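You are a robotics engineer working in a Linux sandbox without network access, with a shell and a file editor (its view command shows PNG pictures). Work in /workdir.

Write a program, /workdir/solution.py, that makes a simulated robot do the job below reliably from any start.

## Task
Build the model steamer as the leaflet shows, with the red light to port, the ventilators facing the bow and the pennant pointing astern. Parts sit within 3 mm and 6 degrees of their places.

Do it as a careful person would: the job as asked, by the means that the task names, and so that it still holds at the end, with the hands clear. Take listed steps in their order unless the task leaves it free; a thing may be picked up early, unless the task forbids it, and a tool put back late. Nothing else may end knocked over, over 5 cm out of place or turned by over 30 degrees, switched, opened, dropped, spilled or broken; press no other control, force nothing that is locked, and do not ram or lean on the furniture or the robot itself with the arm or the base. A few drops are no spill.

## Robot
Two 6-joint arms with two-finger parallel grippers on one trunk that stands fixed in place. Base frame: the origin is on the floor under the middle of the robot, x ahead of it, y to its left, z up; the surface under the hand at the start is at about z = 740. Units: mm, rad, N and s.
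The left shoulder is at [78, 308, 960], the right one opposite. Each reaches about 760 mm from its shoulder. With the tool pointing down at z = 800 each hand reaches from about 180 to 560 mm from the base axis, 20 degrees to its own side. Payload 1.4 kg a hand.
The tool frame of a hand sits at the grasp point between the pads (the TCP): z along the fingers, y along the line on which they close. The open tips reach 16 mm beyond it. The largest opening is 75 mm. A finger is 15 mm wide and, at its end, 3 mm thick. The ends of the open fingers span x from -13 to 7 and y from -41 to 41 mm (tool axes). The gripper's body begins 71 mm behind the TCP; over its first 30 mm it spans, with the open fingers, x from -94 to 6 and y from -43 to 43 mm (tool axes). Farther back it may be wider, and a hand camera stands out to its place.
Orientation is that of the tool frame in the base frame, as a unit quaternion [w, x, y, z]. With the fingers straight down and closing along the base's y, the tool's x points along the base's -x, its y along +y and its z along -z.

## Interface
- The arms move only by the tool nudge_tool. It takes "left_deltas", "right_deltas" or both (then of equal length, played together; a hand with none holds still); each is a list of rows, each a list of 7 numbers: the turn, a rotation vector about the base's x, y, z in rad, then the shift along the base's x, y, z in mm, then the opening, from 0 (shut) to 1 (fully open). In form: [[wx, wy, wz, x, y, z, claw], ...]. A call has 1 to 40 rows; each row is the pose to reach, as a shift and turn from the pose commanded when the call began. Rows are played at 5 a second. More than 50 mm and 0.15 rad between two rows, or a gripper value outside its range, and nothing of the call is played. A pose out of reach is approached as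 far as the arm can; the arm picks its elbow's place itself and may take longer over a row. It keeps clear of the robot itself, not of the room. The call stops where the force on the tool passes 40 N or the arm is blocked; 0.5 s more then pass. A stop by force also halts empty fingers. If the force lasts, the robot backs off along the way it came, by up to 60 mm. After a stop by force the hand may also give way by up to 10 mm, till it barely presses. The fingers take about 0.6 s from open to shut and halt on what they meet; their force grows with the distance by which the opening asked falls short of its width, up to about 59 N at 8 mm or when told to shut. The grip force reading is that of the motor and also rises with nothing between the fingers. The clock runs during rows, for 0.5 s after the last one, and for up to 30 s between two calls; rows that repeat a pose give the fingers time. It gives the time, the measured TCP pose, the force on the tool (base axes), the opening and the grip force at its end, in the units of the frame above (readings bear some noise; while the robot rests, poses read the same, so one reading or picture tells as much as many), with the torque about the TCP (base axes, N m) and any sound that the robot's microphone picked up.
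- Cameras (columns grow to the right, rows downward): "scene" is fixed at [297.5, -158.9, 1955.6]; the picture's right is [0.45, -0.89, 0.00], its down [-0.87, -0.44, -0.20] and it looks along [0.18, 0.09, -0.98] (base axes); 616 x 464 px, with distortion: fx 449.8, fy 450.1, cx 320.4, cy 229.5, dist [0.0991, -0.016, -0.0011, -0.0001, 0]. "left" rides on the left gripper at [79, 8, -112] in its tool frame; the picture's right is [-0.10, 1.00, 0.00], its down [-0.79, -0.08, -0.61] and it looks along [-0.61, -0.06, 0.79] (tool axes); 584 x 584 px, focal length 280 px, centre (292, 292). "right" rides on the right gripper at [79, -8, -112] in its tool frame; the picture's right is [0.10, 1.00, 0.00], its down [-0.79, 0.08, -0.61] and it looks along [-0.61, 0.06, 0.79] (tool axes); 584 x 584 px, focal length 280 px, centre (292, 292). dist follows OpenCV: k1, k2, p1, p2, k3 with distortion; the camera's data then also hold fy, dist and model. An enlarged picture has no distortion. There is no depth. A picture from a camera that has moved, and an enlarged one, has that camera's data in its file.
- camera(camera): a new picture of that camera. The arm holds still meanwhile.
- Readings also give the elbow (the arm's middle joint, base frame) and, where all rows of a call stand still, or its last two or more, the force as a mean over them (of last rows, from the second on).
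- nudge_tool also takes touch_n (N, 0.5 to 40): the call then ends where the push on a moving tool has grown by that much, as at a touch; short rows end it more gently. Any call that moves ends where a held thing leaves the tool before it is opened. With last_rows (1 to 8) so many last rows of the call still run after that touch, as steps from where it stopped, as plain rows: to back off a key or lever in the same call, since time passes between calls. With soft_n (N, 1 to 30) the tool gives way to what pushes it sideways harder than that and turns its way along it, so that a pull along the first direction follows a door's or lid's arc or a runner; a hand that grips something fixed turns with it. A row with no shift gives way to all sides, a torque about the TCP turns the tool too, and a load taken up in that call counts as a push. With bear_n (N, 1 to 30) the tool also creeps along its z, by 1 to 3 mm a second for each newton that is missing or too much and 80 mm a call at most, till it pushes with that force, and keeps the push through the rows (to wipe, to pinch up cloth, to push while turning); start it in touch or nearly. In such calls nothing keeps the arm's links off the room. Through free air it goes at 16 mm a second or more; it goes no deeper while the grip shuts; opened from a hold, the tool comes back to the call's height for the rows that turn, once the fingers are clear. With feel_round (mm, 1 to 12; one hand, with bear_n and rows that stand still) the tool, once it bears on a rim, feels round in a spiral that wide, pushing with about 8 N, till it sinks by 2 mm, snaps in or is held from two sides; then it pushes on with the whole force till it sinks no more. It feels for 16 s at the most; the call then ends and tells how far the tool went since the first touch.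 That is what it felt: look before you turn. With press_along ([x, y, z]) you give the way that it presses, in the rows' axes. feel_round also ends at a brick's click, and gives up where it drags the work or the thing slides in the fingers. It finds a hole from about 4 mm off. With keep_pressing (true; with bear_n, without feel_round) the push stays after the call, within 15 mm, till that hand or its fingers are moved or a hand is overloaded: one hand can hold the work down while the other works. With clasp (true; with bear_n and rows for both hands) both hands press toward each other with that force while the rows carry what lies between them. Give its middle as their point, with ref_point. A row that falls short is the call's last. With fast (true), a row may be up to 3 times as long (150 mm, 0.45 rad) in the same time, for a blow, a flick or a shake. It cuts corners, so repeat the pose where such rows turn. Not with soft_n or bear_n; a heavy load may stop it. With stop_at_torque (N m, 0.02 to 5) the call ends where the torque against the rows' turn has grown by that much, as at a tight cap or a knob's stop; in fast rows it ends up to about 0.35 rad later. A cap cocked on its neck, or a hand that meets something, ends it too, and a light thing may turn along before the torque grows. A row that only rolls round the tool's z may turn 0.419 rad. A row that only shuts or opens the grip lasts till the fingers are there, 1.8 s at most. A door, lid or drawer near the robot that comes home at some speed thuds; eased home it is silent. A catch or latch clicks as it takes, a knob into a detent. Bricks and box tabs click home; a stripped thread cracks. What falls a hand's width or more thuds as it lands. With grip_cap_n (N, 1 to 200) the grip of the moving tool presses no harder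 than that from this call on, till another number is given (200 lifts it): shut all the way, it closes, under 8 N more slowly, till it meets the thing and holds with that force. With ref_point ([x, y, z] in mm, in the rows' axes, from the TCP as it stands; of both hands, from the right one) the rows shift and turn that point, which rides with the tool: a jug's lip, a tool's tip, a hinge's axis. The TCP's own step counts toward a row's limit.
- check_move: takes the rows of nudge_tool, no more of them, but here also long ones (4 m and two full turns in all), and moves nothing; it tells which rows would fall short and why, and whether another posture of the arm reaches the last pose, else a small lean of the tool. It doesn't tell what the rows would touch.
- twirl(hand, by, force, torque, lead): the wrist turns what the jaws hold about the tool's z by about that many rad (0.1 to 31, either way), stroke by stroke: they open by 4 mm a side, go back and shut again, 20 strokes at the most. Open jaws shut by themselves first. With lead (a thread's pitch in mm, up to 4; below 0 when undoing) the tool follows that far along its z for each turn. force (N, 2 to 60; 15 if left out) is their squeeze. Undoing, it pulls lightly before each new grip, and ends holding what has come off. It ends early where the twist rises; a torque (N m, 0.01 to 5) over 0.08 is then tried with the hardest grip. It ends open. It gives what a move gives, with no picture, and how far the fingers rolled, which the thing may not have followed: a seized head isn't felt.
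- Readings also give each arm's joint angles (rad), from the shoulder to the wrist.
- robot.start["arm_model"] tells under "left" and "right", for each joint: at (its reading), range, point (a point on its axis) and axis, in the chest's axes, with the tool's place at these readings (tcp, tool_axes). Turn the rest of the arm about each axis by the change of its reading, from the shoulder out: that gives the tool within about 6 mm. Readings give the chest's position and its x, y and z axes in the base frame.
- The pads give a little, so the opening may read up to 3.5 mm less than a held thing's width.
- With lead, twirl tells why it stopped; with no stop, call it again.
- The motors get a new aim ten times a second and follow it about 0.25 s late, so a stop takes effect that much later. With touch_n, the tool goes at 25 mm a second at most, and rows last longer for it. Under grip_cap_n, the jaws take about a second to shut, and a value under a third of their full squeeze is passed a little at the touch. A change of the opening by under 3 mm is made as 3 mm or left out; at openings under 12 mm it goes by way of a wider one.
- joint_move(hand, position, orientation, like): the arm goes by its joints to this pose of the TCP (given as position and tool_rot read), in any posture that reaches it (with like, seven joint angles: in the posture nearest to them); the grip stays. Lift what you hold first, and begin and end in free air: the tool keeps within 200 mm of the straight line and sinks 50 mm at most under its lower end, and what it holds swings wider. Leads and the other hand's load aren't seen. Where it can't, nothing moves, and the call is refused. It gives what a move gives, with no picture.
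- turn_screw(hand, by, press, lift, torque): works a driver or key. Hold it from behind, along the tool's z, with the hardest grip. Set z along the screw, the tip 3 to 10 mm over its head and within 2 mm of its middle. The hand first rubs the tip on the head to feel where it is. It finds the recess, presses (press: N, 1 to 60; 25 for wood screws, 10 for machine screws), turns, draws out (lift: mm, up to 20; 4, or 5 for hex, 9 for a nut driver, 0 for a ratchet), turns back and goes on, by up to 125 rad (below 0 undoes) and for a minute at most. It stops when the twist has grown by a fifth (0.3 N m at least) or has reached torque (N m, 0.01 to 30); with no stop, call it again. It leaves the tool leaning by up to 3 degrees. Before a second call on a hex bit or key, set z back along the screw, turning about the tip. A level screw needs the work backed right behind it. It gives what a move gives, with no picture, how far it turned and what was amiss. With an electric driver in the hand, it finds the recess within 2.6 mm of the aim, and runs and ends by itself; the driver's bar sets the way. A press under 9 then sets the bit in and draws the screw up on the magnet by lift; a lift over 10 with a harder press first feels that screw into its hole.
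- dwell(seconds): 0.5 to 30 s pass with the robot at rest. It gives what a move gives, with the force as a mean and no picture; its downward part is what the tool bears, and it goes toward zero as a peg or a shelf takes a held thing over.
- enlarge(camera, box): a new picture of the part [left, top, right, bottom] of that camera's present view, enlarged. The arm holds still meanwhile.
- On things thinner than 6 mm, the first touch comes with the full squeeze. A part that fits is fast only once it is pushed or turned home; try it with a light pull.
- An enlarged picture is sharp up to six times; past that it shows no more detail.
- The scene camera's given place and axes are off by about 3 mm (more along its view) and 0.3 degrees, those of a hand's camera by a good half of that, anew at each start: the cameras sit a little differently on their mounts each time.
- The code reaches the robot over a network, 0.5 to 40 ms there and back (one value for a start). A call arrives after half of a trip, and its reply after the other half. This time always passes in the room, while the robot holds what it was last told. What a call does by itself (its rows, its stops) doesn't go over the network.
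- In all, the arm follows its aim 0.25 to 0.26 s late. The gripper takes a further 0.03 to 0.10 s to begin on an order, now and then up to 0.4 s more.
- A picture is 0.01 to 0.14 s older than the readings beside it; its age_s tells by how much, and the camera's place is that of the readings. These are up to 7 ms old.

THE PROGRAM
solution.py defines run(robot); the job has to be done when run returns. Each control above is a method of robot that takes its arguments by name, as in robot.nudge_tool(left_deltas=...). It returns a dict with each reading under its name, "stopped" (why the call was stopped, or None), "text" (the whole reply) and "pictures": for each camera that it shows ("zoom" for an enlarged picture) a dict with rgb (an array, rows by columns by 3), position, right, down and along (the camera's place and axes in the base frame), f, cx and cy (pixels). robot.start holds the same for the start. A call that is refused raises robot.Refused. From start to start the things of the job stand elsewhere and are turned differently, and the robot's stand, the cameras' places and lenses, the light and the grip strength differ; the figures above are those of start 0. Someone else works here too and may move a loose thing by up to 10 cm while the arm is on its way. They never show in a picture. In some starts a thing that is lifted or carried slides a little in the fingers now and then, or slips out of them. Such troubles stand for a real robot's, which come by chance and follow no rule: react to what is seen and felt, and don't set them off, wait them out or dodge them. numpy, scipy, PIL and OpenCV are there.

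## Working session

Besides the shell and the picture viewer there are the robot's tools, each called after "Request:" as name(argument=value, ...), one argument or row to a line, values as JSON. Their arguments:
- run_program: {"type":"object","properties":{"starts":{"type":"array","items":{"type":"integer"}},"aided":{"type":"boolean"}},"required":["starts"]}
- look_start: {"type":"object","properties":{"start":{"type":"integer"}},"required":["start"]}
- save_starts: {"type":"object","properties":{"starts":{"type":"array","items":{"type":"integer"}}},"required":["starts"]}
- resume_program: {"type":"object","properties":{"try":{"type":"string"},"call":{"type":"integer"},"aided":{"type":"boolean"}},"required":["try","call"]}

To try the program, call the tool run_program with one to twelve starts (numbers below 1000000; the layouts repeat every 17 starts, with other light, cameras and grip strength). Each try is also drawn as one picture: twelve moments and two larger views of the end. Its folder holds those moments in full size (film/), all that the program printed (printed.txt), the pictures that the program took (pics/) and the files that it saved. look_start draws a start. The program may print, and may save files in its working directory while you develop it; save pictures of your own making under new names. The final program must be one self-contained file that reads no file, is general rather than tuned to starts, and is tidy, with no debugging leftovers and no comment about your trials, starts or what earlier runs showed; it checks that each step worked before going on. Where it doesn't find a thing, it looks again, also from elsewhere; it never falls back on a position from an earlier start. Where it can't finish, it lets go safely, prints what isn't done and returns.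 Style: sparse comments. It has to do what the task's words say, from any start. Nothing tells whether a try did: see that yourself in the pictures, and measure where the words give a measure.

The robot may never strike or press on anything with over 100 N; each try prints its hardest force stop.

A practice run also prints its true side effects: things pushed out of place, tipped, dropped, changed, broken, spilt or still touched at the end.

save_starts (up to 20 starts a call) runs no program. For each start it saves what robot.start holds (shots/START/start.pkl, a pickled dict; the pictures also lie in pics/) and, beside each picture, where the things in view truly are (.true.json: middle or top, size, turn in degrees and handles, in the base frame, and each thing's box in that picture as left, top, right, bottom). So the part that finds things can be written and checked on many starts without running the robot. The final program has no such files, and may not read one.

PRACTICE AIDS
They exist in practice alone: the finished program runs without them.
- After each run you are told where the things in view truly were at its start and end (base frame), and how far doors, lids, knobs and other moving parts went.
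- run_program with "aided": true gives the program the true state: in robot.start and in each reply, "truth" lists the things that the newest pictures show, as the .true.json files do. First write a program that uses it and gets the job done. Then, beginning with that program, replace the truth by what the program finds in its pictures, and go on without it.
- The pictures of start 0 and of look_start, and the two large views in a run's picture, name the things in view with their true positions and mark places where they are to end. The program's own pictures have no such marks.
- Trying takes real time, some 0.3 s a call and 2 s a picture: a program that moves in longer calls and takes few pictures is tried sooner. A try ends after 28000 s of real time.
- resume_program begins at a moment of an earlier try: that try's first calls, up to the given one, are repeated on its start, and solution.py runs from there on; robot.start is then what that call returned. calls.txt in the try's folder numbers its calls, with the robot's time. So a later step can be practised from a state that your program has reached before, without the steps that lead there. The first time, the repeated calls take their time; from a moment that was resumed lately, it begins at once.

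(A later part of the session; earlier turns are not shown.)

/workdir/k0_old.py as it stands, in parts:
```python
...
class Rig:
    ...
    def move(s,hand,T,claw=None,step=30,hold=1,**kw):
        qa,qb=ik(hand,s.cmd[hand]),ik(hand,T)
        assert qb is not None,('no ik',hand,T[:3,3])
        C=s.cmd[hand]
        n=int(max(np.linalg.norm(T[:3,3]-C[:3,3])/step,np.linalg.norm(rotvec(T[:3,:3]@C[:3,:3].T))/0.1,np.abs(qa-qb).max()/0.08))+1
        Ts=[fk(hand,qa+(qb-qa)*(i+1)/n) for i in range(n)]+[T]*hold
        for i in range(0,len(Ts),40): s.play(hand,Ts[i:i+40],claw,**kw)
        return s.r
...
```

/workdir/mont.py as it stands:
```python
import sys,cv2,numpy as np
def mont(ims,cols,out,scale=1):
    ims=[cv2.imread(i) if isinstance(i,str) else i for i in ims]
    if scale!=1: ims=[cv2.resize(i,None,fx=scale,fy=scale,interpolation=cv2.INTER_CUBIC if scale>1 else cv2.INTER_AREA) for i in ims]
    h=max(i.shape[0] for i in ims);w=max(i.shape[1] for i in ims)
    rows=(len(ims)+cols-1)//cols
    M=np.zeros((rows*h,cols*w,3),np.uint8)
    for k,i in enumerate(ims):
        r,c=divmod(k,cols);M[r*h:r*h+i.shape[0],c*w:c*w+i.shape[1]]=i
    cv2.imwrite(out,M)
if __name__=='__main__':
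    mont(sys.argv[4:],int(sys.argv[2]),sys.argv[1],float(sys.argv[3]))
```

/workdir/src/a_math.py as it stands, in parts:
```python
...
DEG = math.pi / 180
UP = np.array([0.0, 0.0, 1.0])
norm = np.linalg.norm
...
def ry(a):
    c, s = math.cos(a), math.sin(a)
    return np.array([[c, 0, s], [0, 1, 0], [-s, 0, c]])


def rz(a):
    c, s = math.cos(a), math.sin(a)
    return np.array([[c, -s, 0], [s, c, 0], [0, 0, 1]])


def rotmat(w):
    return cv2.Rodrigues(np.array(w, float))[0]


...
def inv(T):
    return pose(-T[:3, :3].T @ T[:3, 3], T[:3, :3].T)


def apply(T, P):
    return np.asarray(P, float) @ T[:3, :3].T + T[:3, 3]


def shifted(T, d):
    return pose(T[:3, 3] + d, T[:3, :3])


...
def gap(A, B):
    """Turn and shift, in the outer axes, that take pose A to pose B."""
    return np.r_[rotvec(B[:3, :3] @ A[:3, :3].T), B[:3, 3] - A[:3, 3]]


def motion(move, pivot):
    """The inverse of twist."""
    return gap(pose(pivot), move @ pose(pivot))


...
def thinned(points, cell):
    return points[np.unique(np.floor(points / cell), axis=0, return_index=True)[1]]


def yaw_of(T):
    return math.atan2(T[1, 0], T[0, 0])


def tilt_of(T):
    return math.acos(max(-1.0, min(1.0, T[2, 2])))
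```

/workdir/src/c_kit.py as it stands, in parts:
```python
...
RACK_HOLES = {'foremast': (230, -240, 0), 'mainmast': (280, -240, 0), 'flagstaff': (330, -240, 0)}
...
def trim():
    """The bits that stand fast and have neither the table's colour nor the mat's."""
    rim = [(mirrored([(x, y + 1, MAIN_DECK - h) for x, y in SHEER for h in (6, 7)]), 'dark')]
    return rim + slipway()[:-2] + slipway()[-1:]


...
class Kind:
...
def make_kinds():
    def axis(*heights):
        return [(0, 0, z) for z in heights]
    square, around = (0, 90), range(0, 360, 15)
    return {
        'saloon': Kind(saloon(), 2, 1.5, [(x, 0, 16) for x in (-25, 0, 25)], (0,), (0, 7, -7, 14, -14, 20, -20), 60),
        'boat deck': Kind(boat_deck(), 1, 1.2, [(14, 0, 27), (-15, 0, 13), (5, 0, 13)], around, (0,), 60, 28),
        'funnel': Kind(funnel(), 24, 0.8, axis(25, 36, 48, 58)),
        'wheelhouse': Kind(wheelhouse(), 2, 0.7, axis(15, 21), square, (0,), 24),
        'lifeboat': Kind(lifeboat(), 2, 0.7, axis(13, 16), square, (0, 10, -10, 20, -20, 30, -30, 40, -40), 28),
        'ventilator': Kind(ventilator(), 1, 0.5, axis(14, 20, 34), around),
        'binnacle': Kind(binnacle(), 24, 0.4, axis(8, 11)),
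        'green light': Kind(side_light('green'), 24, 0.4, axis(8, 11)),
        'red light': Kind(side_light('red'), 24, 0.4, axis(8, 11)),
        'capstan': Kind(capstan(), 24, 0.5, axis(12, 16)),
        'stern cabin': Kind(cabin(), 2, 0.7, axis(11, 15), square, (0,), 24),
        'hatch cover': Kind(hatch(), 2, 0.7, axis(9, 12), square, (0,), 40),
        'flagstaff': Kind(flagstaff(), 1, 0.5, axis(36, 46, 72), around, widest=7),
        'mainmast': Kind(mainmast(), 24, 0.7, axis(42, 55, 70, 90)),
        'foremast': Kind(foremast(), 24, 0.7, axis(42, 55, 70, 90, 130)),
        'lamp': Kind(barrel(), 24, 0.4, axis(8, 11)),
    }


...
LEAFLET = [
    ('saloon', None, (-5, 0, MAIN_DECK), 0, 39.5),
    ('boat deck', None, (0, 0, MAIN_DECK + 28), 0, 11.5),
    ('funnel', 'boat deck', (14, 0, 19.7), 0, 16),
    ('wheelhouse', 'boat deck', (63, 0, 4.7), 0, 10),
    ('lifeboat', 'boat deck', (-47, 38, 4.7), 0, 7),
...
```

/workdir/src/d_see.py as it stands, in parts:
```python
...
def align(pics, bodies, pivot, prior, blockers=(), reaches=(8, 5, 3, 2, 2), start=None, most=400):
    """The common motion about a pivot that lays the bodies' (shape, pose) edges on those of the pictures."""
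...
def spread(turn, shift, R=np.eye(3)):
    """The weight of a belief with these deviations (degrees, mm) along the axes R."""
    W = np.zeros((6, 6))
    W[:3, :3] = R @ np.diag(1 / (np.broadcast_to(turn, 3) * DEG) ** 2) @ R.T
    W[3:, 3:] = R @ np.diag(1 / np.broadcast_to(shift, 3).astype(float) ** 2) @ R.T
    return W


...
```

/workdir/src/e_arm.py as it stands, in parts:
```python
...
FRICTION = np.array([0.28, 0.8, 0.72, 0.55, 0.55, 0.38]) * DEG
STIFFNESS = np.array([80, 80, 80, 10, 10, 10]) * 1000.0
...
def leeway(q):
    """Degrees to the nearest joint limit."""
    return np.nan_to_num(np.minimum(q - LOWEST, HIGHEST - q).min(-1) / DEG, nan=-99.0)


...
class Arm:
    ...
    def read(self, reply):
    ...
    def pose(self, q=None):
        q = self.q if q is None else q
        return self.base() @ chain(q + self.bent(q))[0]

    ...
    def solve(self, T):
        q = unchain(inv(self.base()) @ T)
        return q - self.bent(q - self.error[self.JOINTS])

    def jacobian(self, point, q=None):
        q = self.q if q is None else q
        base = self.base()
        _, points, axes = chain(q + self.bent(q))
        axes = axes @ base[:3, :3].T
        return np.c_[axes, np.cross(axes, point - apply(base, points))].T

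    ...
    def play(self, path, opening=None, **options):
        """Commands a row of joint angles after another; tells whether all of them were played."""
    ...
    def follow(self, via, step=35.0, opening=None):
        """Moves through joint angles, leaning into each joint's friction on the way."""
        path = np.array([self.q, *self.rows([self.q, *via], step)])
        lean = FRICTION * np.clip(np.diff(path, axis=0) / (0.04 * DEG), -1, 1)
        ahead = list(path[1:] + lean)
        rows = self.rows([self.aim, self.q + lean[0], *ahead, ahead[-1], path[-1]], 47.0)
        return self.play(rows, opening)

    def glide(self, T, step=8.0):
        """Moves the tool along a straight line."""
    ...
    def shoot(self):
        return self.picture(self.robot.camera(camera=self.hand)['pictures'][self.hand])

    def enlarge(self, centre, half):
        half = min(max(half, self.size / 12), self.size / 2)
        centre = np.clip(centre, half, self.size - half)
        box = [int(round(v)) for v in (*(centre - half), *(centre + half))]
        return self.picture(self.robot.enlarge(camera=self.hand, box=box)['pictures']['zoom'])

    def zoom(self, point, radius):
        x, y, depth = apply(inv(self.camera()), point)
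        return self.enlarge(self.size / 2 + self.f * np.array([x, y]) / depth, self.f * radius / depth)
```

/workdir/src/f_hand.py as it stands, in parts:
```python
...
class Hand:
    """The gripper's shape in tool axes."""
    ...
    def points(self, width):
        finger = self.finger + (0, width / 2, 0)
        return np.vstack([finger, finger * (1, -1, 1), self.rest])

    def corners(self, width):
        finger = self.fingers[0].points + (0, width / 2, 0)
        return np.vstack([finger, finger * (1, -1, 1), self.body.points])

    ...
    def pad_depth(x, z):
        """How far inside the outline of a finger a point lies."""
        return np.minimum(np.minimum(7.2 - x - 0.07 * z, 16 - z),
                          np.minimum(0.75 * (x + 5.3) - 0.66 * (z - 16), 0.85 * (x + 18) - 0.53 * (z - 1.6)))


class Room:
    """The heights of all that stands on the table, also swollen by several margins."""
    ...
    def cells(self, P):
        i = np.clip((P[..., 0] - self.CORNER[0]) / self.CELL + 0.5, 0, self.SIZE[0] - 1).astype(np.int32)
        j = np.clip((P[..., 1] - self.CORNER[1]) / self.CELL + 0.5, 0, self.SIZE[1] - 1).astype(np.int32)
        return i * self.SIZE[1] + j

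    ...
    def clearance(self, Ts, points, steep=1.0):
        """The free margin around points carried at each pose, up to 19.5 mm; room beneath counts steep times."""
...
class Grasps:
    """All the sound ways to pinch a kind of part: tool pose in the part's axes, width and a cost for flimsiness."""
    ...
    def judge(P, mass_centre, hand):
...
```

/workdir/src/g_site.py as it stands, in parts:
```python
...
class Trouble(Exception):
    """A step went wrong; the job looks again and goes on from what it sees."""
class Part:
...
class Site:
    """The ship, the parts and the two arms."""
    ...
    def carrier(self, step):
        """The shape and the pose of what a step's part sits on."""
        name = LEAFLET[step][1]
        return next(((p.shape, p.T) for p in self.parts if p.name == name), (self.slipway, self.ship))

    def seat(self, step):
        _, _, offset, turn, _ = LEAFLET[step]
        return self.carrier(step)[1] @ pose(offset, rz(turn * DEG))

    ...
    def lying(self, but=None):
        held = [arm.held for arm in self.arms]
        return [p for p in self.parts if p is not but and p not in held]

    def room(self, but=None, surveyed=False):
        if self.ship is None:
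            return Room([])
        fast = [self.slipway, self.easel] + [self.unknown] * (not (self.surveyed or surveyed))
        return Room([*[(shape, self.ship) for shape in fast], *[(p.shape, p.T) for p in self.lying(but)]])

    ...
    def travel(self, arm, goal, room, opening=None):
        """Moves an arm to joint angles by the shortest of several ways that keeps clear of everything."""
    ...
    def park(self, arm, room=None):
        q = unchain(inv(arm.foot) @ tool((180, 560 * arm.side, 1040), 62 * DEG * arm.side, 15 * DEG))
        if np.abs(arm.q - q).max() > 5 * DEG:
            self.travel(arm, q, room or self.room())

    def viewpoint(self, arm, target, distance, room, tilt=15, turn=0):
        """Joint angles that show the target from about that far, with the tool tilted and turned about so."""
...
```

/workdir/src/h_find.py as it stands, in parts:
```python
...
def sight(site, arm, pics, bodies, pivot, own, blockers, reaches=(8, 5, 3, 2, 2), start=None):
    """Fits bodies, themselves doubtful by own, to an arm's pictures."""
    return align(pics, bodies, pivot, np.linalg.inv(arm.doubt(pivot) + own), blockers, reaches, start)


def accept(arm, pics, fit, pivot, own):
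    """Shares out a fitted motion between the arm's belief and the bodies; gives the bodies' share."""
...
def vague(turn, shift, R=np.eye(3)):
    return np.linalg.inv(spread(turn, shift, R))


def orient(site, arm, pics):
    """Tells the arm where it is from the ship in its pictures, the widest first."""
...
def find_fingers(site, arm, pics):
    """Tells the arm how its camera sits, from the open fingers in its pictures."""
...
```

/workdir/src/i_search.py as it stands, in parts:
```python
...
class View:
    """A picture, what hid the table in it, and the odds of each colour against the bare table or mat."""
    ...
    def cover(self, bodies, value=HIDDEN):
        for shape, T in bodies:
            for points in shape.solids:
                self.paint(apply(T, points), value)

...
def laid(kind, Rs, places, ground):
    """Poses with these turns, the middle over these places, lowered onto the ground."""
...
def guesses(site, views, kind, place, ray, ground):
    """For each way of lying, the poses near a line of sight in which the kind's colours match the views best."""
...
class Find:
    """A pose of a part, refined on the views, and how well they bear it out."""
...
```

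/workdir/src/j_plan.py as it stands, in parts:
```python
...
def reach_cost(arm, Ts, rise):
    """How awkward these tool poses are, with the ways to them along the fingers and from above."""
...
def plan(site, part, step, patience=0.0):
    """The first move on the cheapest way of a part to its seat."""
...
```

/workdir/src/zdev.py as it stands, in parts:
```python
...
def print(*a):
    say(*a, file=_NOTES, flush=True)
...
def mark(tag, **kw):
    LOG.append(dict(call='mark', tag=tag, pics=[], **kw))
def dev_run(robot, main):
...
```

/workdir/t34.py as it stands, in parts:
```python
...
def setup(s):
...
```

```bash
cd /workdir && sed -i "s/('boat deck', None, (0, 0, MAIN_DECK + 28)/('boat deck', None, (-5, 0, MAIN_DECK + 28)/" src/c_kit.py && cat > t36.py <<'EOF'
from t34 import *
def seatonly(s,step,show=2):
    setup(s)
    for k in range(step):
        p=[p for p in site.parts if p.name==LEAFLET[k][0] and p.step is None][0];p.T=site.seat(k);p.step=k
    part=[p for p in site.parts if p.name==LEAFLET[step][0] and p.step is None][0]
    site.parts=[p for p in site.parts if p.step is not None or p is part]
    g=site.grasps[part.name];room=site.room(but=part)
    T=site.seat(step);Ts=(T@part.kind.same)[:,None]@g.T
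    ground=np.array([(G[2,:3]@site.hand.corners(w+3).T).min()+G[2,3] for G,w in zip(g.T,g.width)])
    print('==',s,part.name,step)
    rows=[]
    for arm in site.arms:
        c=reach_cost(arm,Ts,LEAFLET[step][4]+HOVER);i=np.argwhere(np.isfinite(c))
        for a,b in i[::max(1,len(i)//1500)]:
            pts=site.hand.points(g.width[b]+3);Tt=Ts[a,b]
            cl=min(room.clearance(Tt[None]@pose((0,0,-k)),pts,3)[0]+.1*k for k in(0,15,45))
            lv=min(5,np.searchsorted(np.array(Room.SWELL)*1.5,cl+.01));P=apply(Tt,pts);j=(P[:,2]-room.levels[lv][room.cells(P)]).argmin()
            rows.append((round(cl,1),arm.hand[0],'tilt',round(180-tilt_of(Tt)/DEG),'lean',round(math.asin(Tt[2,1])/DEG),'w',round(g.width[b]),'gnd',round(ground[b]),'c',round(c[a,b],1),round(g.cost[b],1),'hit',pts[j].round(),apply(inv(site.ship),P[j]).round()))
    rows.sort(key=lambda r:-r[0])
    for r in [r for r in rows if r[9]>1][:show]+[r for r in rows if r[9]<=1][:1]: print('    ',*r)
if __name__=='__main__':
    for s,steps in eval(sys.argv[1]):
        for step in steps: seatonly(s,step)
EOF
python3 t36.py "((8,(0,1,2,3,4,5,6,7,8,9,10,13,14,15)),(0,(1,4,6,9,14)))"
```

```text
init 6.25242018699646 {'saloon': 446, 'boat deck': 62, 'funnel': 65, 'wheelhouse': 124, 'lifeboat': 938, 'ventilator': 1556, 'binnacle': 74, 'green light': 73, 'red light': 73, 'capstan': 66, 'stern cabin': 121, 'hatch cover': 124, 'flagstaff': 914, 'mainmast': 70, 'foremast': 73, 'lamp': 68}
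== 8 saloon 0
     -2.3 l tilt 31 lean -20 w 61 gnd -2 c 1.3 2.5 hit [-5. 32. 16.] [-34. -28.  84.]
== 8 boat deck 1
     -154.4 r tilt 88 lean 0 w 26 gnd -73 c 8.0 1.9 hit [ 102.  -10. -106.] [123.  10.  40.]
== 8 funnel 2
     19.5 l tilt 56 lean 0 w 26 gnd 40 c 2.5 0.6 hit [ 6. 14. 16.] [  2.  13. 183.]
     19.5 l tilt 64 lean 0 w 26 gnd 19 c 3.4 0.6 hit [ 6. 14. 16.] [  3.  13. 183.]
     19.5 l tilt 72 lean 0 w 26 gnd -2 c 4.7 0.6 hit [ 6. 14. 16.] [  7.  14. 184.]
== 8 wheelhouse 3
     3.0 l tilt 56 lean 0 w 30 gnd 3 c 2.3 0.3 hit [-46.  33. -32.] [ 25. -11. 201.]
     3.0 r tilt 48 lean 0 w 30 gnd 14 c 1.4 0.3 hit [-35.  32. -33.] [ 26. -10. 195.]
     4.5 l tilt 64 lean 0 w 30 gnd -18 c 3.4 0.3 hit [ 6. 20. 14.] [ 38.  -1. 132.]
== 8 lifeboat 4
     -33.8 l tilt 49 lean -10 w 65 gnd 3 c 1.5 3.1 hit [ -5. -56. -51.] [ -4.  -5. 189.]
     -142.9 l tilt 48 lean 0 w 66 gnd 9 c 1.5 2.5 hit [  9. -46. -26.] [ -6.   4. 153.]
     1.5 l tilt 72 lean -10 w 65 gnd -47 c 4.8 3.3 hit [  9. -46. -26.] [ -7.  -1. 145.]
== 8 lifeboat 5
     12.0 l tilt 48 lean 0 w 66 gnd 6 c 1.4 2.5 hit [-51. -48. -26.] [ -4. -32. 194.]
     12.0 l tilt 48 lean 0 w 66 gnd 9 c 1.4 2.5 hit [-51. -48. -26.] [ -4. -32. 197.]
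     12.0 l tilt 56 lean 0 w 66 gnd -5 c 2.3 2.5 hit [ 6. 34. 16.] [-86. -38. 123.]
== 8 ventilator 6
     -62.2 r tilt 56 lean 0 w 19 gnd 16 c 2.8 1.1 hit [ -7.  24. -28.] [ 22.   2. 179.]
     -115.0 l tilt 56 lean 0 w 18 gnd 16 c 2.3 1.4 hit [  9.  10. -19.] [  0.  11. 162.]
     3.0 r tilt 72 lean 0 w 19 gnd -26 c 4.7 1.0 hit [-41.  22. -21.] [ 23.  12. 201.]
== 8 ventilator 7
     12.0 l tilt 56 lean 0 w 19 gnd 16 c 2.3 0.9 hit [ 6. 11. 16.] [ 11. -32. 144.]
     12.0 l tilt 48 lean 0 w 19 gnd 27 c 1.4 1.1 hit [ 1. 14. 16.] [  8. -30. 148.]
     12.0 l tilt 72 lean 0 w 18 gnd -26 c 4.7 2.1 hit [ 6. 10. 16.] [ 17. -29. 145.]
== 8 binnacle 8
     4.5 r tilt 48 lean 0 w 15 gnd 4 c 1.4 0.8 hit [ 6.  9. 16.] [ 49.  -1. 151.]
     3.0 r tilt 48 lean 0 w 15 gnd 4 c 1.4 0.8 hit [ 6.  9. 14.] [ 50.  -5. 152.]
     4.5 l tilt 56 lean 0 w 15 gnd -7 c 2.3 0.8 hit [ 6.  9. 16.] [ 49.   2. 151.]
== 8 red light 9
     -45.7 r tilt 48 lean 0 w 13 gnd 4 c 1.6 0.8 hit [ 7. 13. -1.] [ 63.  22. 132.]
     -59.1 r tilt 48 lean 0 w 13 gnd 4 c 1.6 0.8 hit [  9.  20. -26.] [ 57.   3. 148.]
     -49.1 r tilt 72 lean 0 w 13 gnd -49 c 5.3 0.8 hit [ 102.    8. -106.] [204.  -3.  68.]
== 8 green light 10
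     4.5 l tilt 48 lean 0 w 13 gnd 4 c 1.4 0.8 hit [ 6.  8. 16.] [ 59. -42. 121.]
     4.5 r tilt 40 lean 0 w 13 gnd 4 c 0.8 0.7 hit [ 6.  8. 16.] [ 59. -43. 122.]
     4.5 l tilt 56 lean 0 w 13 gnd -7 c 2.3 0.8 hit [ 6.  8. 16.] [ 59. -39. 121.]
== 8 hatch cover 13
     -12.4 l tilt 32 lean 0 w 34 gnd 6 c 0.3 0.4 hit [ 10. -35. -37.] [-83. -34. 134.]
     -38.8 l tilt 40 lean 0 w 34 gnd 5 c 0.8 0.4 hit [  9. -33. -33.] [-85. -36. 125.]
     -47.6 l tilt 64 lean 0 w 34 gnd -27 c 3.4 0.3 hit [ -6. -33. -33.] [-85. -37. 122.]
== 8 hatch cover 14
     -25.3 r tilt 40 lean 0 w 34 gnd 5 c 0.8 0.4 hit [-11.  34. -34.] [ 74. -21. 139.]
     -39.4 r tilt 48 lean 0 w 34 gnd 5 c 1.4 0.3 hit [  9.  33. -33.] [ 75. -39. 120.]
     -56.5 r tilt 56 lean 0 w 34 gnd -6 c 2.3 0.3 hit [  9.  33. -33.] [ 75. -42. 114.]
== 8 flagstaff 15
     -5.2 l tilt 56 lean 0 w 6 gnd 18 c 2.3 0.3 hit [ 7. -9.  2.] [-193.   -2.  105.]
     7.5 l tilt 88 lean 0 w 6 gnd -61 c 8.0 0.8 hit [ 7. -8.  8.] [-203.   -8.   98.]
== 0 boat deck 1
     19.5 r tilt 48 lean 0 w 26 gnd -8 c 2.2 1.9 hit [-5. 14. 16.] [  7.  14. 131.]
== 0 lifeboat 4
     4.5 l tilt 51 lean 20 w 20 gnd 5 c 2.9 1.6 hit [  8. -17.  -4.] [-68.  20. 132.]
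     -33.8 l tilt 49 lean -10 w 65 gnd 3 c 1.5 3.1 hit [ -5. -56. -51.] [ -4.  -5. 189.]
     4.5 l tilt 58 lean 20 w 20 gnd -9 c 2.2 1.7 hit [  8. -17.  -7.] [-72.  20. 132.]
== 0 ventilator 6
     4.5 r tilt 56 lean 0 w 18 gnd 16 c 2.3 1.0 hit [-32.  19. -16.] [ 17.  20. 194.]
     -9.7 r tilt 56 lean 0 w 19 gnd 16 c 2.3 1.0 hit [-29.  24. -26.] [ 19.  12. 197.]
     7.5 r tilt 64 lean 0 w 18 gnd -5 c 3.4 1.0 hit [ 6. 14. 12.] [ 16.  25. 146.]
== 0 red light 9
     -8.8 r tilt 32 lean 0 w 13 gnd 5 c 0.3 0.7 hit [  8.   8. -13.] [ 59.  21. 146.]
     -20.1 r tilt 32 lean 0 w 13 gnd 5 c 0.3 0.7 hit [ 8.  8. -7.] [ 64.  23. 141.]
     1.5 r tilt 56 lean 0 w 13 gnd -7 c 2.3 0.8 hit [-3. 14. -5.] [ 75.  25. 141.]
== 0 hatch cover 14
     -18.0 r tilt 32 lean 0 w 34 gnd 6 c 0.3 0.4 hit [-11.  34. -34.] [ 74. -15. 141.]
     -25.3 r tilt 24 lean 0 w 34 gnd 6 c 0.1 0.4 hit [  4.  34. -36.] [ 74. -23. 139.]
     -54.7 r tilt 56 lean 0 w 34 gnd -6 c 2.3 0.3 hit [  9.  33. -33.] [ 75. -42. 114.]
```

```bash
cd /workdir && cat > src/k_act.py <<'EOF'


# ---------------------------------------------------------------- taking and setting a part


def look(site, arm, point, radius=55.0):
    pics = [arm.shoot(), arm.zoom(point, radius)]
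    orient(site, arm, pics)
    return pics


def at_rest(kind, T, ground):
    """The nearest pose in which the part lies flat on the ground, if there is one."""
    ups = np.vstack([kind.same[:, :3, :3] @ rest[2, :3] for rest in kind.rests]) @ T[:3, :3].T
    up = ups[ups[:, 2].argmax()]
    if up[2] < math.cos(10 * DEG):
        return None
    flat = laid(kind, (rotmat(np.cross(up, UP)) @ T[:3, :3])[None], apply(T, kind.shape.centre)[:2], ground)[0]
    return flat if abs(flat[2, 3] - T[2, 3]) < 6 else None


def refit(site, arm, pics, part):
    """Finds a loose part afresh near where it was; tells whether it is there."""
    site.parts.remove(part)
    try:
        ground, view = site.room(), View(site, pics[1])
        view.cover([(p.shape, p.T) for p in site.lying()])
        middle, eye = part.middle(), view.pic.T[:3, 3]
        starts = [part.T, *guesses(site, [view], part.kind, middle, middle - eye, ground)]
        finds = [Find(site, [view], part.name, T) for T in starts]
        finds[0].score *= 1.05
        best = max(finds, key=lambda find: (find.sure, find.score))
        print('   refit', part.name, [(round(f.colour, 2), round(f.support, 2), round(f.score)) for f in finds if f.score > -1e9][:4])
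        if not best.sure:
            return False
        T = min(best.T @ part.kind.same, key=lambda T: norm(T[:3, :3] - part.T[:3, :3]))
        tries = [(T, vague(4, 2), 0.0), (at_rest(part.kind, T, ground), vague((0.2, 0.2, 6), (3, 3, 0.2)), 0.06)]
        middle, blockers = apply(T, part.shape.centre), site.blockers(arm)
        fits = [(sight(site, arm, pics, [(part.shape, T)], middle, own, blockers, (6, 4, 3, 2)), T, own, bonus)
                for T, own, bonus in tries if T is not None]
        fit, T, own, _ = max(fits, key=lambda option: option[0].support + option[3])
        part.T = accept(arm, pics, fit, middle, own) @ T
        return True
    finally:
        site.parts.append(part)


def find_held(site, arm, pics):
    """Measures how the held part sits in the fingers; tells how well the pictures bear it out."""
    part, hand = arm.held, arm.pose()
    T, pivot = hand @ arm.grip, apply(hand, (0, 0, 8))
    prior = spread((2, 6, 2), (2.5, 0.4, 2.5), hand[:3, :3])
    fit = align(pics, [(part.shape, T)], pivot, prior, site.blockers(None), (8, 6, 4, 3, 2))
    arm.grip = inv(hand) @ fit.move @ T
    x = motion(inv(hand) @ fit.move @ hand, np.array([0, 0, 8.0]))
    print('   held', round(fit.support, 2), fit.count, x[:3] / DEG, x[3:])
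    return fit.support


def tolerance(turn, shift, R=np.eye(3)):
    """Scales an error so that these degrees and mm along the axes R count as one."""
    return np.kron(np.eye(2), R.T) / np.r_[np.broadcast_to(turn, 3) * DEG, np.broadcast_to(shift, 3)][:, None]


def pick(site, move):
    arm, part = move.arm, move.part
    planned = part.T @ move.start_turn @ move.grasp
    site.travel(arm, arm.solve(planned @ pose((0, 0, -BACK))), site.room(), move.start_opening)
    pics = look(site, arm, part.middle(), max(45, 1.1 * part.shape.radius))
    if not refit(site, arm, pics, part):
        raise Trouble('the part is not where it was')
    T = part.T @ move.start_turn @ move.grasp
    change = gap(planned, T)
    print('   change', change[:3] / DEG, change[3:]); truth(site, part)
    if norm(change[:3]) > 9 * DEG or norm(change[3:]) > 6:
        return False
    R = T[:3, :3]
    for back, within in ((24, tolerance(2, (2, 1.5, 5), R)), (0, tolerance(2, (1.2, 1.8, 1.2), R))):
        arm.glide(T @ pose((0, 0, -back)))
        n = site.robot.n
        ok = arm.trim(np.eye(4), T @ pose((0, 0, -back)), within, 5)
        e = gap(T @ pose((0, 0, -back)), arm.pose())
        print('   trim', ok, site.robot.n - n, e[:3] / DEG, R.T @ e[3:])
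    arm.play([arm.aim], 0)
    print('   width', arm.width, move.width)
    part.T = part.T @ move.start_turn
    arm.held, arm.grip = part, inv(arm.pose()) @ part.T
    arm.grip[1, 3] = inv(move.grasp)[1, 3]
    arm.glide(shifted(arm.pose(), UP * (move.lead + HOVER)))
    find_held(site, arm, [arm.shoot(), arm.zoom(apply(arm.pose() @ arm.grip, part.shape.centre), max(35, part.shape.radius))])
    part.T = arm.pose() @ arm.grip; truth(site, part)
    return True


def aim_at(site, arm, move, goal):
    """Looks at the held part and at what is to carry it; gives the part's goal as now seen."""
    part = arm.held
    pics = look(site, arm, (goal[:3, 3] + apply(arm.pose(), arm.grip[:3, 3])) / 2 + 10 * UP, max(50, part.shape.radius + 15))
    find_held(site, arm, pics)
    if move.goal.step is None:
        return goal
    shape, T = site.carrier(move.goal.step)
    own = vague(0.2, 0.4)
    others = [b for b in site.blockers(arm) if b[0] is not shape]
    fit = sight(site, arm, pics[1:], [(shape, T)], goal[:3, 3], own, others, (4, 3, 2))
    share = accept(arm, pics, fit, goal[:3, 3], own)
    print('   carrier', round(fit.support, 2), fit.count, gap(goal, share @ goal)[3:])
    return share @ goal


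def press(arm, T, force, rows=10, shake=1.3):
    """Leans on the tool towards the pose T while shaking the joints free of their friction."""
    q = arm.solve(T)
    lean = arm.jacobian(apply(T, arm.grip[:3, 3]), q)[5] * -force / STIFFNESS
    start = arm.q
    path = [start + (q + lean - start) * min(1, (k + 1) / (0.6 * rows)) + shake * FRICTION * (-1) ** k * (1, (-1) ** (k // 2), 1, 1, (-1) ** (k // 2), 1) for k in range(rows)]
    return arm.play(arm.rows([arm.aim, *path, q + lean], 47.0))


def place(site, move):
    arm, part, lead = move.arm, move.part, move.goal.lead
    planned = move.goal.T @ move.goal_turn

    def height():
        e = gap(goal, arm.pose() @ arm.grip)
        return e[5], e

    site.travel(arm, arm.solve(shifted(planned, UP * (lead + HOVER)) @ inv(arm.grip)), site.room())
    goal = aim_at(site, arm, move, planned)
    arm.glide(shifted(goal, UP * (lead + 6)) @ inv(arm.grip))
    spin = 20 if part.kind.round else 2 if not part.kind.pegs_apart else 45 / part.kind.pegs_apart
    if lead:
        goal = aim_at(site, arm, move, planned)
        J = arm.jacobian(apply(arm.pose(), arm.grip[:3, 3]))[3:, 1]
        n = site.robot.n
        slope = J / J[2]
        within = tolerance((1.5, 1.5, spin), (0.55, 0.55, 2.0))
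        within[3:5, 5] = -slope[:2] / 0.55
        ok = arm.trim(arm.grip, shifted(goal, UP * (lead - 1) + slope * 5), within, 10)
        h, e = height()
        print('   trim', ok, site.robot.n - n, e[:3] / DEG, e[3:] - slope * (h - lead + 1) * (1, 1, 0))
        mark('hover', hand=arm.hand); arm.zoom(goal[:3, 3] + 12 * UP, max(35, part.shape.radius))
        arm.follow([arm.q + np.array([0, 1, 0, 0, 0, 0]) * (lead - 4 - h) / J[2]], 1.2)
        h, e = height()
        print('   sunk', e[:3] / DEG, e[3:], 'lead', lead)
        if lead > 12 and h < lead - 2:
            arm.glide(shifted(goal, UP * 3) @ inv(arm.grip), 4.0)
            h, e = height()
            print('   glided', e[:3] / DEG, e[3:])
        for force in (1, 3, 6, 12):
            press(arm, goal @ inv(arm.grip), force)
            h, e = height()
            print('   pressed', force, e[:3] / DEG, e[3:])
            if h < 0.8:
                break
        arm.play(arm.rows([arm.aim, arm.q], 20.0))
    else:
        arm.trim(arm.grip, shifted(goal, UP * 4), tolerance((1.5, 1.5, 5), 2.5), 3)
        h, e = height()
        J = arm.jacobian(apply(arm.pose(), arm.grip[:3, 3]))[3:, 1]
        arm.follow([arm.q + np.array([0, 1, 0, 0, 0, 0]) * (-1.5 - h) / J[2]], 1.5)
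        arm.play([arm.q])
        print('   set', height()[1][3:])
    part.T = arm.pose() @ arm.grip
    arm.play([arm.aim], move.goal_opening)
    arm.held = None
    arm.glide(arm.pose() @ pose((0, 0, -BACK)))
    pics = look(site, arm, part.middle(), max(45, 1.1 * part.shape.radius))
    fit = sight(site, arm, pics, [(part.shape, goal)], goal[:3, 3], vague(2, 1.5), site.blockers(arm, [part]))
    e = gap(goal, fit.move @ goal)
    print('   after', round(fit.support, 2), fit.count, e[:3] / DEG, e[3:])
    part.T = goal; truth(site, part)
    part.step = move.goal.step
    return fit.support, e
EOF
cat >> src/zdev.py <<'EOF'
NAMES={'long saloon':'saloon','brass binnacle':'binnacle','red side light':'red light','green side light':'green light','cowl ventilator':'ventilator','lookout barrel':'lamp'}
def truth(site, part):
    ts=[t for t in (site.robot.truth or []) if NAMES.get(t['name'],t['name'])==part.name]
    if not ts or not hasattr(site,'fix'): return
    t=min(ts,key=lambda t:norm(apply(site.fix,t['centre'])-part.middle()))
    print('      truth-belief',apply(site.fix,t['centre'])-part.middle(),'ship',apply(inv(site.true),t['centre']),'yaw',t['yaw'],'/',round(yaw_of(part.T)/DEG),'tilt',t['tilt'],'/',round(tilt_of(part.T)/DEG))
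def quick_start(robot):
    """ship and arms from pictures, parts from the truth"""
    site=Site(robot)
    fm=[t for t in robot.start['truth'] if t['name']=='foremast'][0]['centre']
    site.true=site.ship=pose((fm[0]+240,fm[1]+230,750),rz(-math.pi/2));site.fix=np.eye(4)
    things=list(robot.start['truth'])
    def more():
        for t in robot.truth:
            if not any(o['name']==t['name'] and math.dist(o['centre'],t['centre'])<8 for o in things): things.append(t)
    for arm in site.arms: site.park(arm,Room([]))
    room=site.room()
    for arm in site.arms:
        s=arm.side
        for k,(X,Y,Z,d,tilt,turn) in enumerate(((-120,-150,0,400,5,0),(-380,-50,0,380,10,0),(-60,0,85,300,45,25*s))):
            site.travel(arm,site.viewpoint(arm,apply(site.ship,(X*s,Y,Z)),d,room,tilt,turn),room,opening=75)
            pics=[arm.shoot()];more();pics.append(arm.enlarge(np.array([292,200.]),146));more()
            if k==0: find_fingers(site,arm,pics)
            orient(site,arm,pics)
        site.park(arm,room)
    for t in things:
        name=NAMES.get(t['name'],t['name'])
        if name in site.kinds:
            k=site.kinds[name];R=rz(t['yaw']*DEG)
            site.parts.append(Part(name,k,pose(np.array(t['centre'])-R@k.shape.centre,R)))
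    for n,h in RACK_HOLES.items():
        site.parts=[p for p in site.parts if p.name!=n]+[Part(n,site.kinds[n],site.ship@pose(h))]
    site.surveyed=True
    return site
def describe(site,m):
    G=m.grasp;a=m.arm
    T0=m.part.T@m.start_turn@G;T1=m.goal.T@m.goal_turn@G
    return f"{m.part.name} {a.hand[0]} w{m.width:.0f} tilt {180-tilt_of(T0)/DEG:.0f}>{180-tilt_of(T1)/DEG:.0f} lean {math.asin(T1[2,1])/DEG:.0f} at {G[:3,3].round()} lee {leeway(a.solve(T0)):.0f}/{leeway(a.solve(T1)):.0f} open +{m.start_opening-m.width:.0f}/+{m.goal_opening-m.width:.0f} c{m.cost:.1f}"+('' if m.goal.step is not None else f' ->{apply(inv(site.ship),m.goal.T[:3,3]).round()}t{tilt_of(m.goal.T)/DEG:.0f}')
EOF
cat > x2.py <<'EOF'
def main(robot):
    site=quick_start(robot)
    for step,row in enumerate(LEAFLET):
        for n in range(5):
            ms=[m for m in (plan(site,p,step) for p in list(site.parts) if p.name==row[0] and p.step is None) if m]
            if not ms:
                print('NO PLAN',row[0])
                if step<2: return
                break
            m=min(ms,key=lambda m:m.cost);print('STEP',step,'call',robot.n,describe(site,m));mark('move',step=step)
            for arm in site.arms:
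                if arm is not m.arm: site.park(arm)
            try:
                if not pick(site,m): continue
                sup,e=place(site,m)
            except Trouble as t:
                print('TROUBLE',t)
                if m.arm.held or step<2: return
                break
            if m.goal.step is not None:
                if step<2 and (sup<.4 or abs(e[5])>2): return
                break
def run(robot): dev_run(robot,main)
EOF
python3 - <<'EOF'
s=open('src/c_kit.py').read()
s=s.replace("[(14, 0, 27), (-15, 0, 13), (5, 0, 13)], around, (0,), 60, 28)","[(14, 0, 28), (14, 0, 31), (-50, 0, 14), (-15, 0, 14), (22, 0, 14)], around, (0,), 60, 28)")
s=s.replace("axis(9, 12), square, (0,), 40)","axis(9, 12), square, (0, 7, -7, 14, -14), 40)")
open('src/c_kit.py','w').write(s)
EOF
cat > t37.py <<'EOF'
from dev import *
k=make_kinds()['boat deck'];h=Hand()
g=Grasps(k,h);print(len(g.T),np.unique(g.width.round()))
shape=k.shape;surface=thinned(np.vstack([shape.edge,shape.skin]),max(0.8, shape.radius / 45))
for turn in (0,45,90):
  for pitch in (0,24,48):
    R=rz(turn*DEG)@ry(math.pi-pitch*DEG);o=np.array([14,0,31.])@R-Grasps.SEATS[0];P=surface@R-o
    d=h.pad_depth(P[:,0],P[:,2]);print(turn,pitch,(d>1).sum(),np.ptp(P[d>1,1]),np.ptp(P[d>-2.5,1]),Grasps.judge(P,k.mass_centre@R-o,h))
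EOF
python3 t37.py
```

```text
648 [10. 26.]
0 0 74 10.0 10.0 (np.float64(0.0), np.float64(10.0), np.float64(1.5084780250186132))
0 24 72 10.0 10.0 (np.float64(0.0), np.float64(10.0), np.float64(1.535835654960037))
0 48 69 10.0 10.0 (np.float64(0.0), np.float64(10.0), np.float64(1.5726251695519446))
45 0 72 9.876883405951377 9.876883405951377 (np.float64(-8.881784197001252e-16), np.float64(9.876883405951377), np.float64(1.5034824947943548))
45 24 74 9.876883405951377 9.876883405951377 (np.float64(-8.881784197001252e-16), np.float64(9.876883405951377), np.float64(1.5675574465404765))
45 48 65 9.876883405951377 9.876883405951377 (np.float64(-8.881784197001252e-16), np.float64(9.876883405951377), np.float64(1.4655175429028546))
90 0 72 9.755282581475768 10.0 (np.float64(-0.1223587092621159), np.float64(9.755282581475768), np.float64(1.3701360801560367))
90 24 70 9.755282581475768 10.0 (np.float64(-0.1223587092621159), np.float64(9.755282581475768), np.float64(1.349758958796498))
90 48 67 10.0 10.0 (np.float64(0.0), np.float64(10.0), np.float64(1.6271758292199698))
```

```bash
cd /workdir && ls && wc -l src/*.py x2.py
```

```text
ba.py
build.py
cal0.pkl
cal1.pkl
cal2.pkl
colours.pkl
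dev.py
dry.py
e1.py
e2.py
e3.py
e4.py
e5.py
fake.py
finger.pkl
k0_old.py
lib0.py
log.pkl
mkviews.py
mont.py
notes.txt
o1.txt
o2.txt
par.json
pics
pmodels.py
runs
shots
solution.py
src
start0
t1.py
t10.py
t11.py
t12.py
t13.py
t14.py
t15.py
t16.py
t17.py
t18.py
t19.py
t2.py
t20.py
t21.py
t22.py
t23.py
t24.py
t25.py
t26.py
t27.py
t28.py
t29.py
t3.py
t30.py
t31.py
t32.py
t33.py
t34.py
t35.py
t36.py
t37.py
t4.py
t5.py
t6.py
t7.py
t8.py
t9.py
truth.pkl
v
views
x1.py
x2.py
   94 src/a_math.py
  110 src/b_shape.py
  206 src/c_kit.py
  193 src/d_see.py
  256 src/e_arm.py
  145 src/f_hand.py
  109 src/g_site.py
   95 src/h_find.py
  185 src/i_search.py
  138 src/j_plan.py
  174 src/k_act.py
   71 src/zdev.py
   23 x2.py
 1799 total
```

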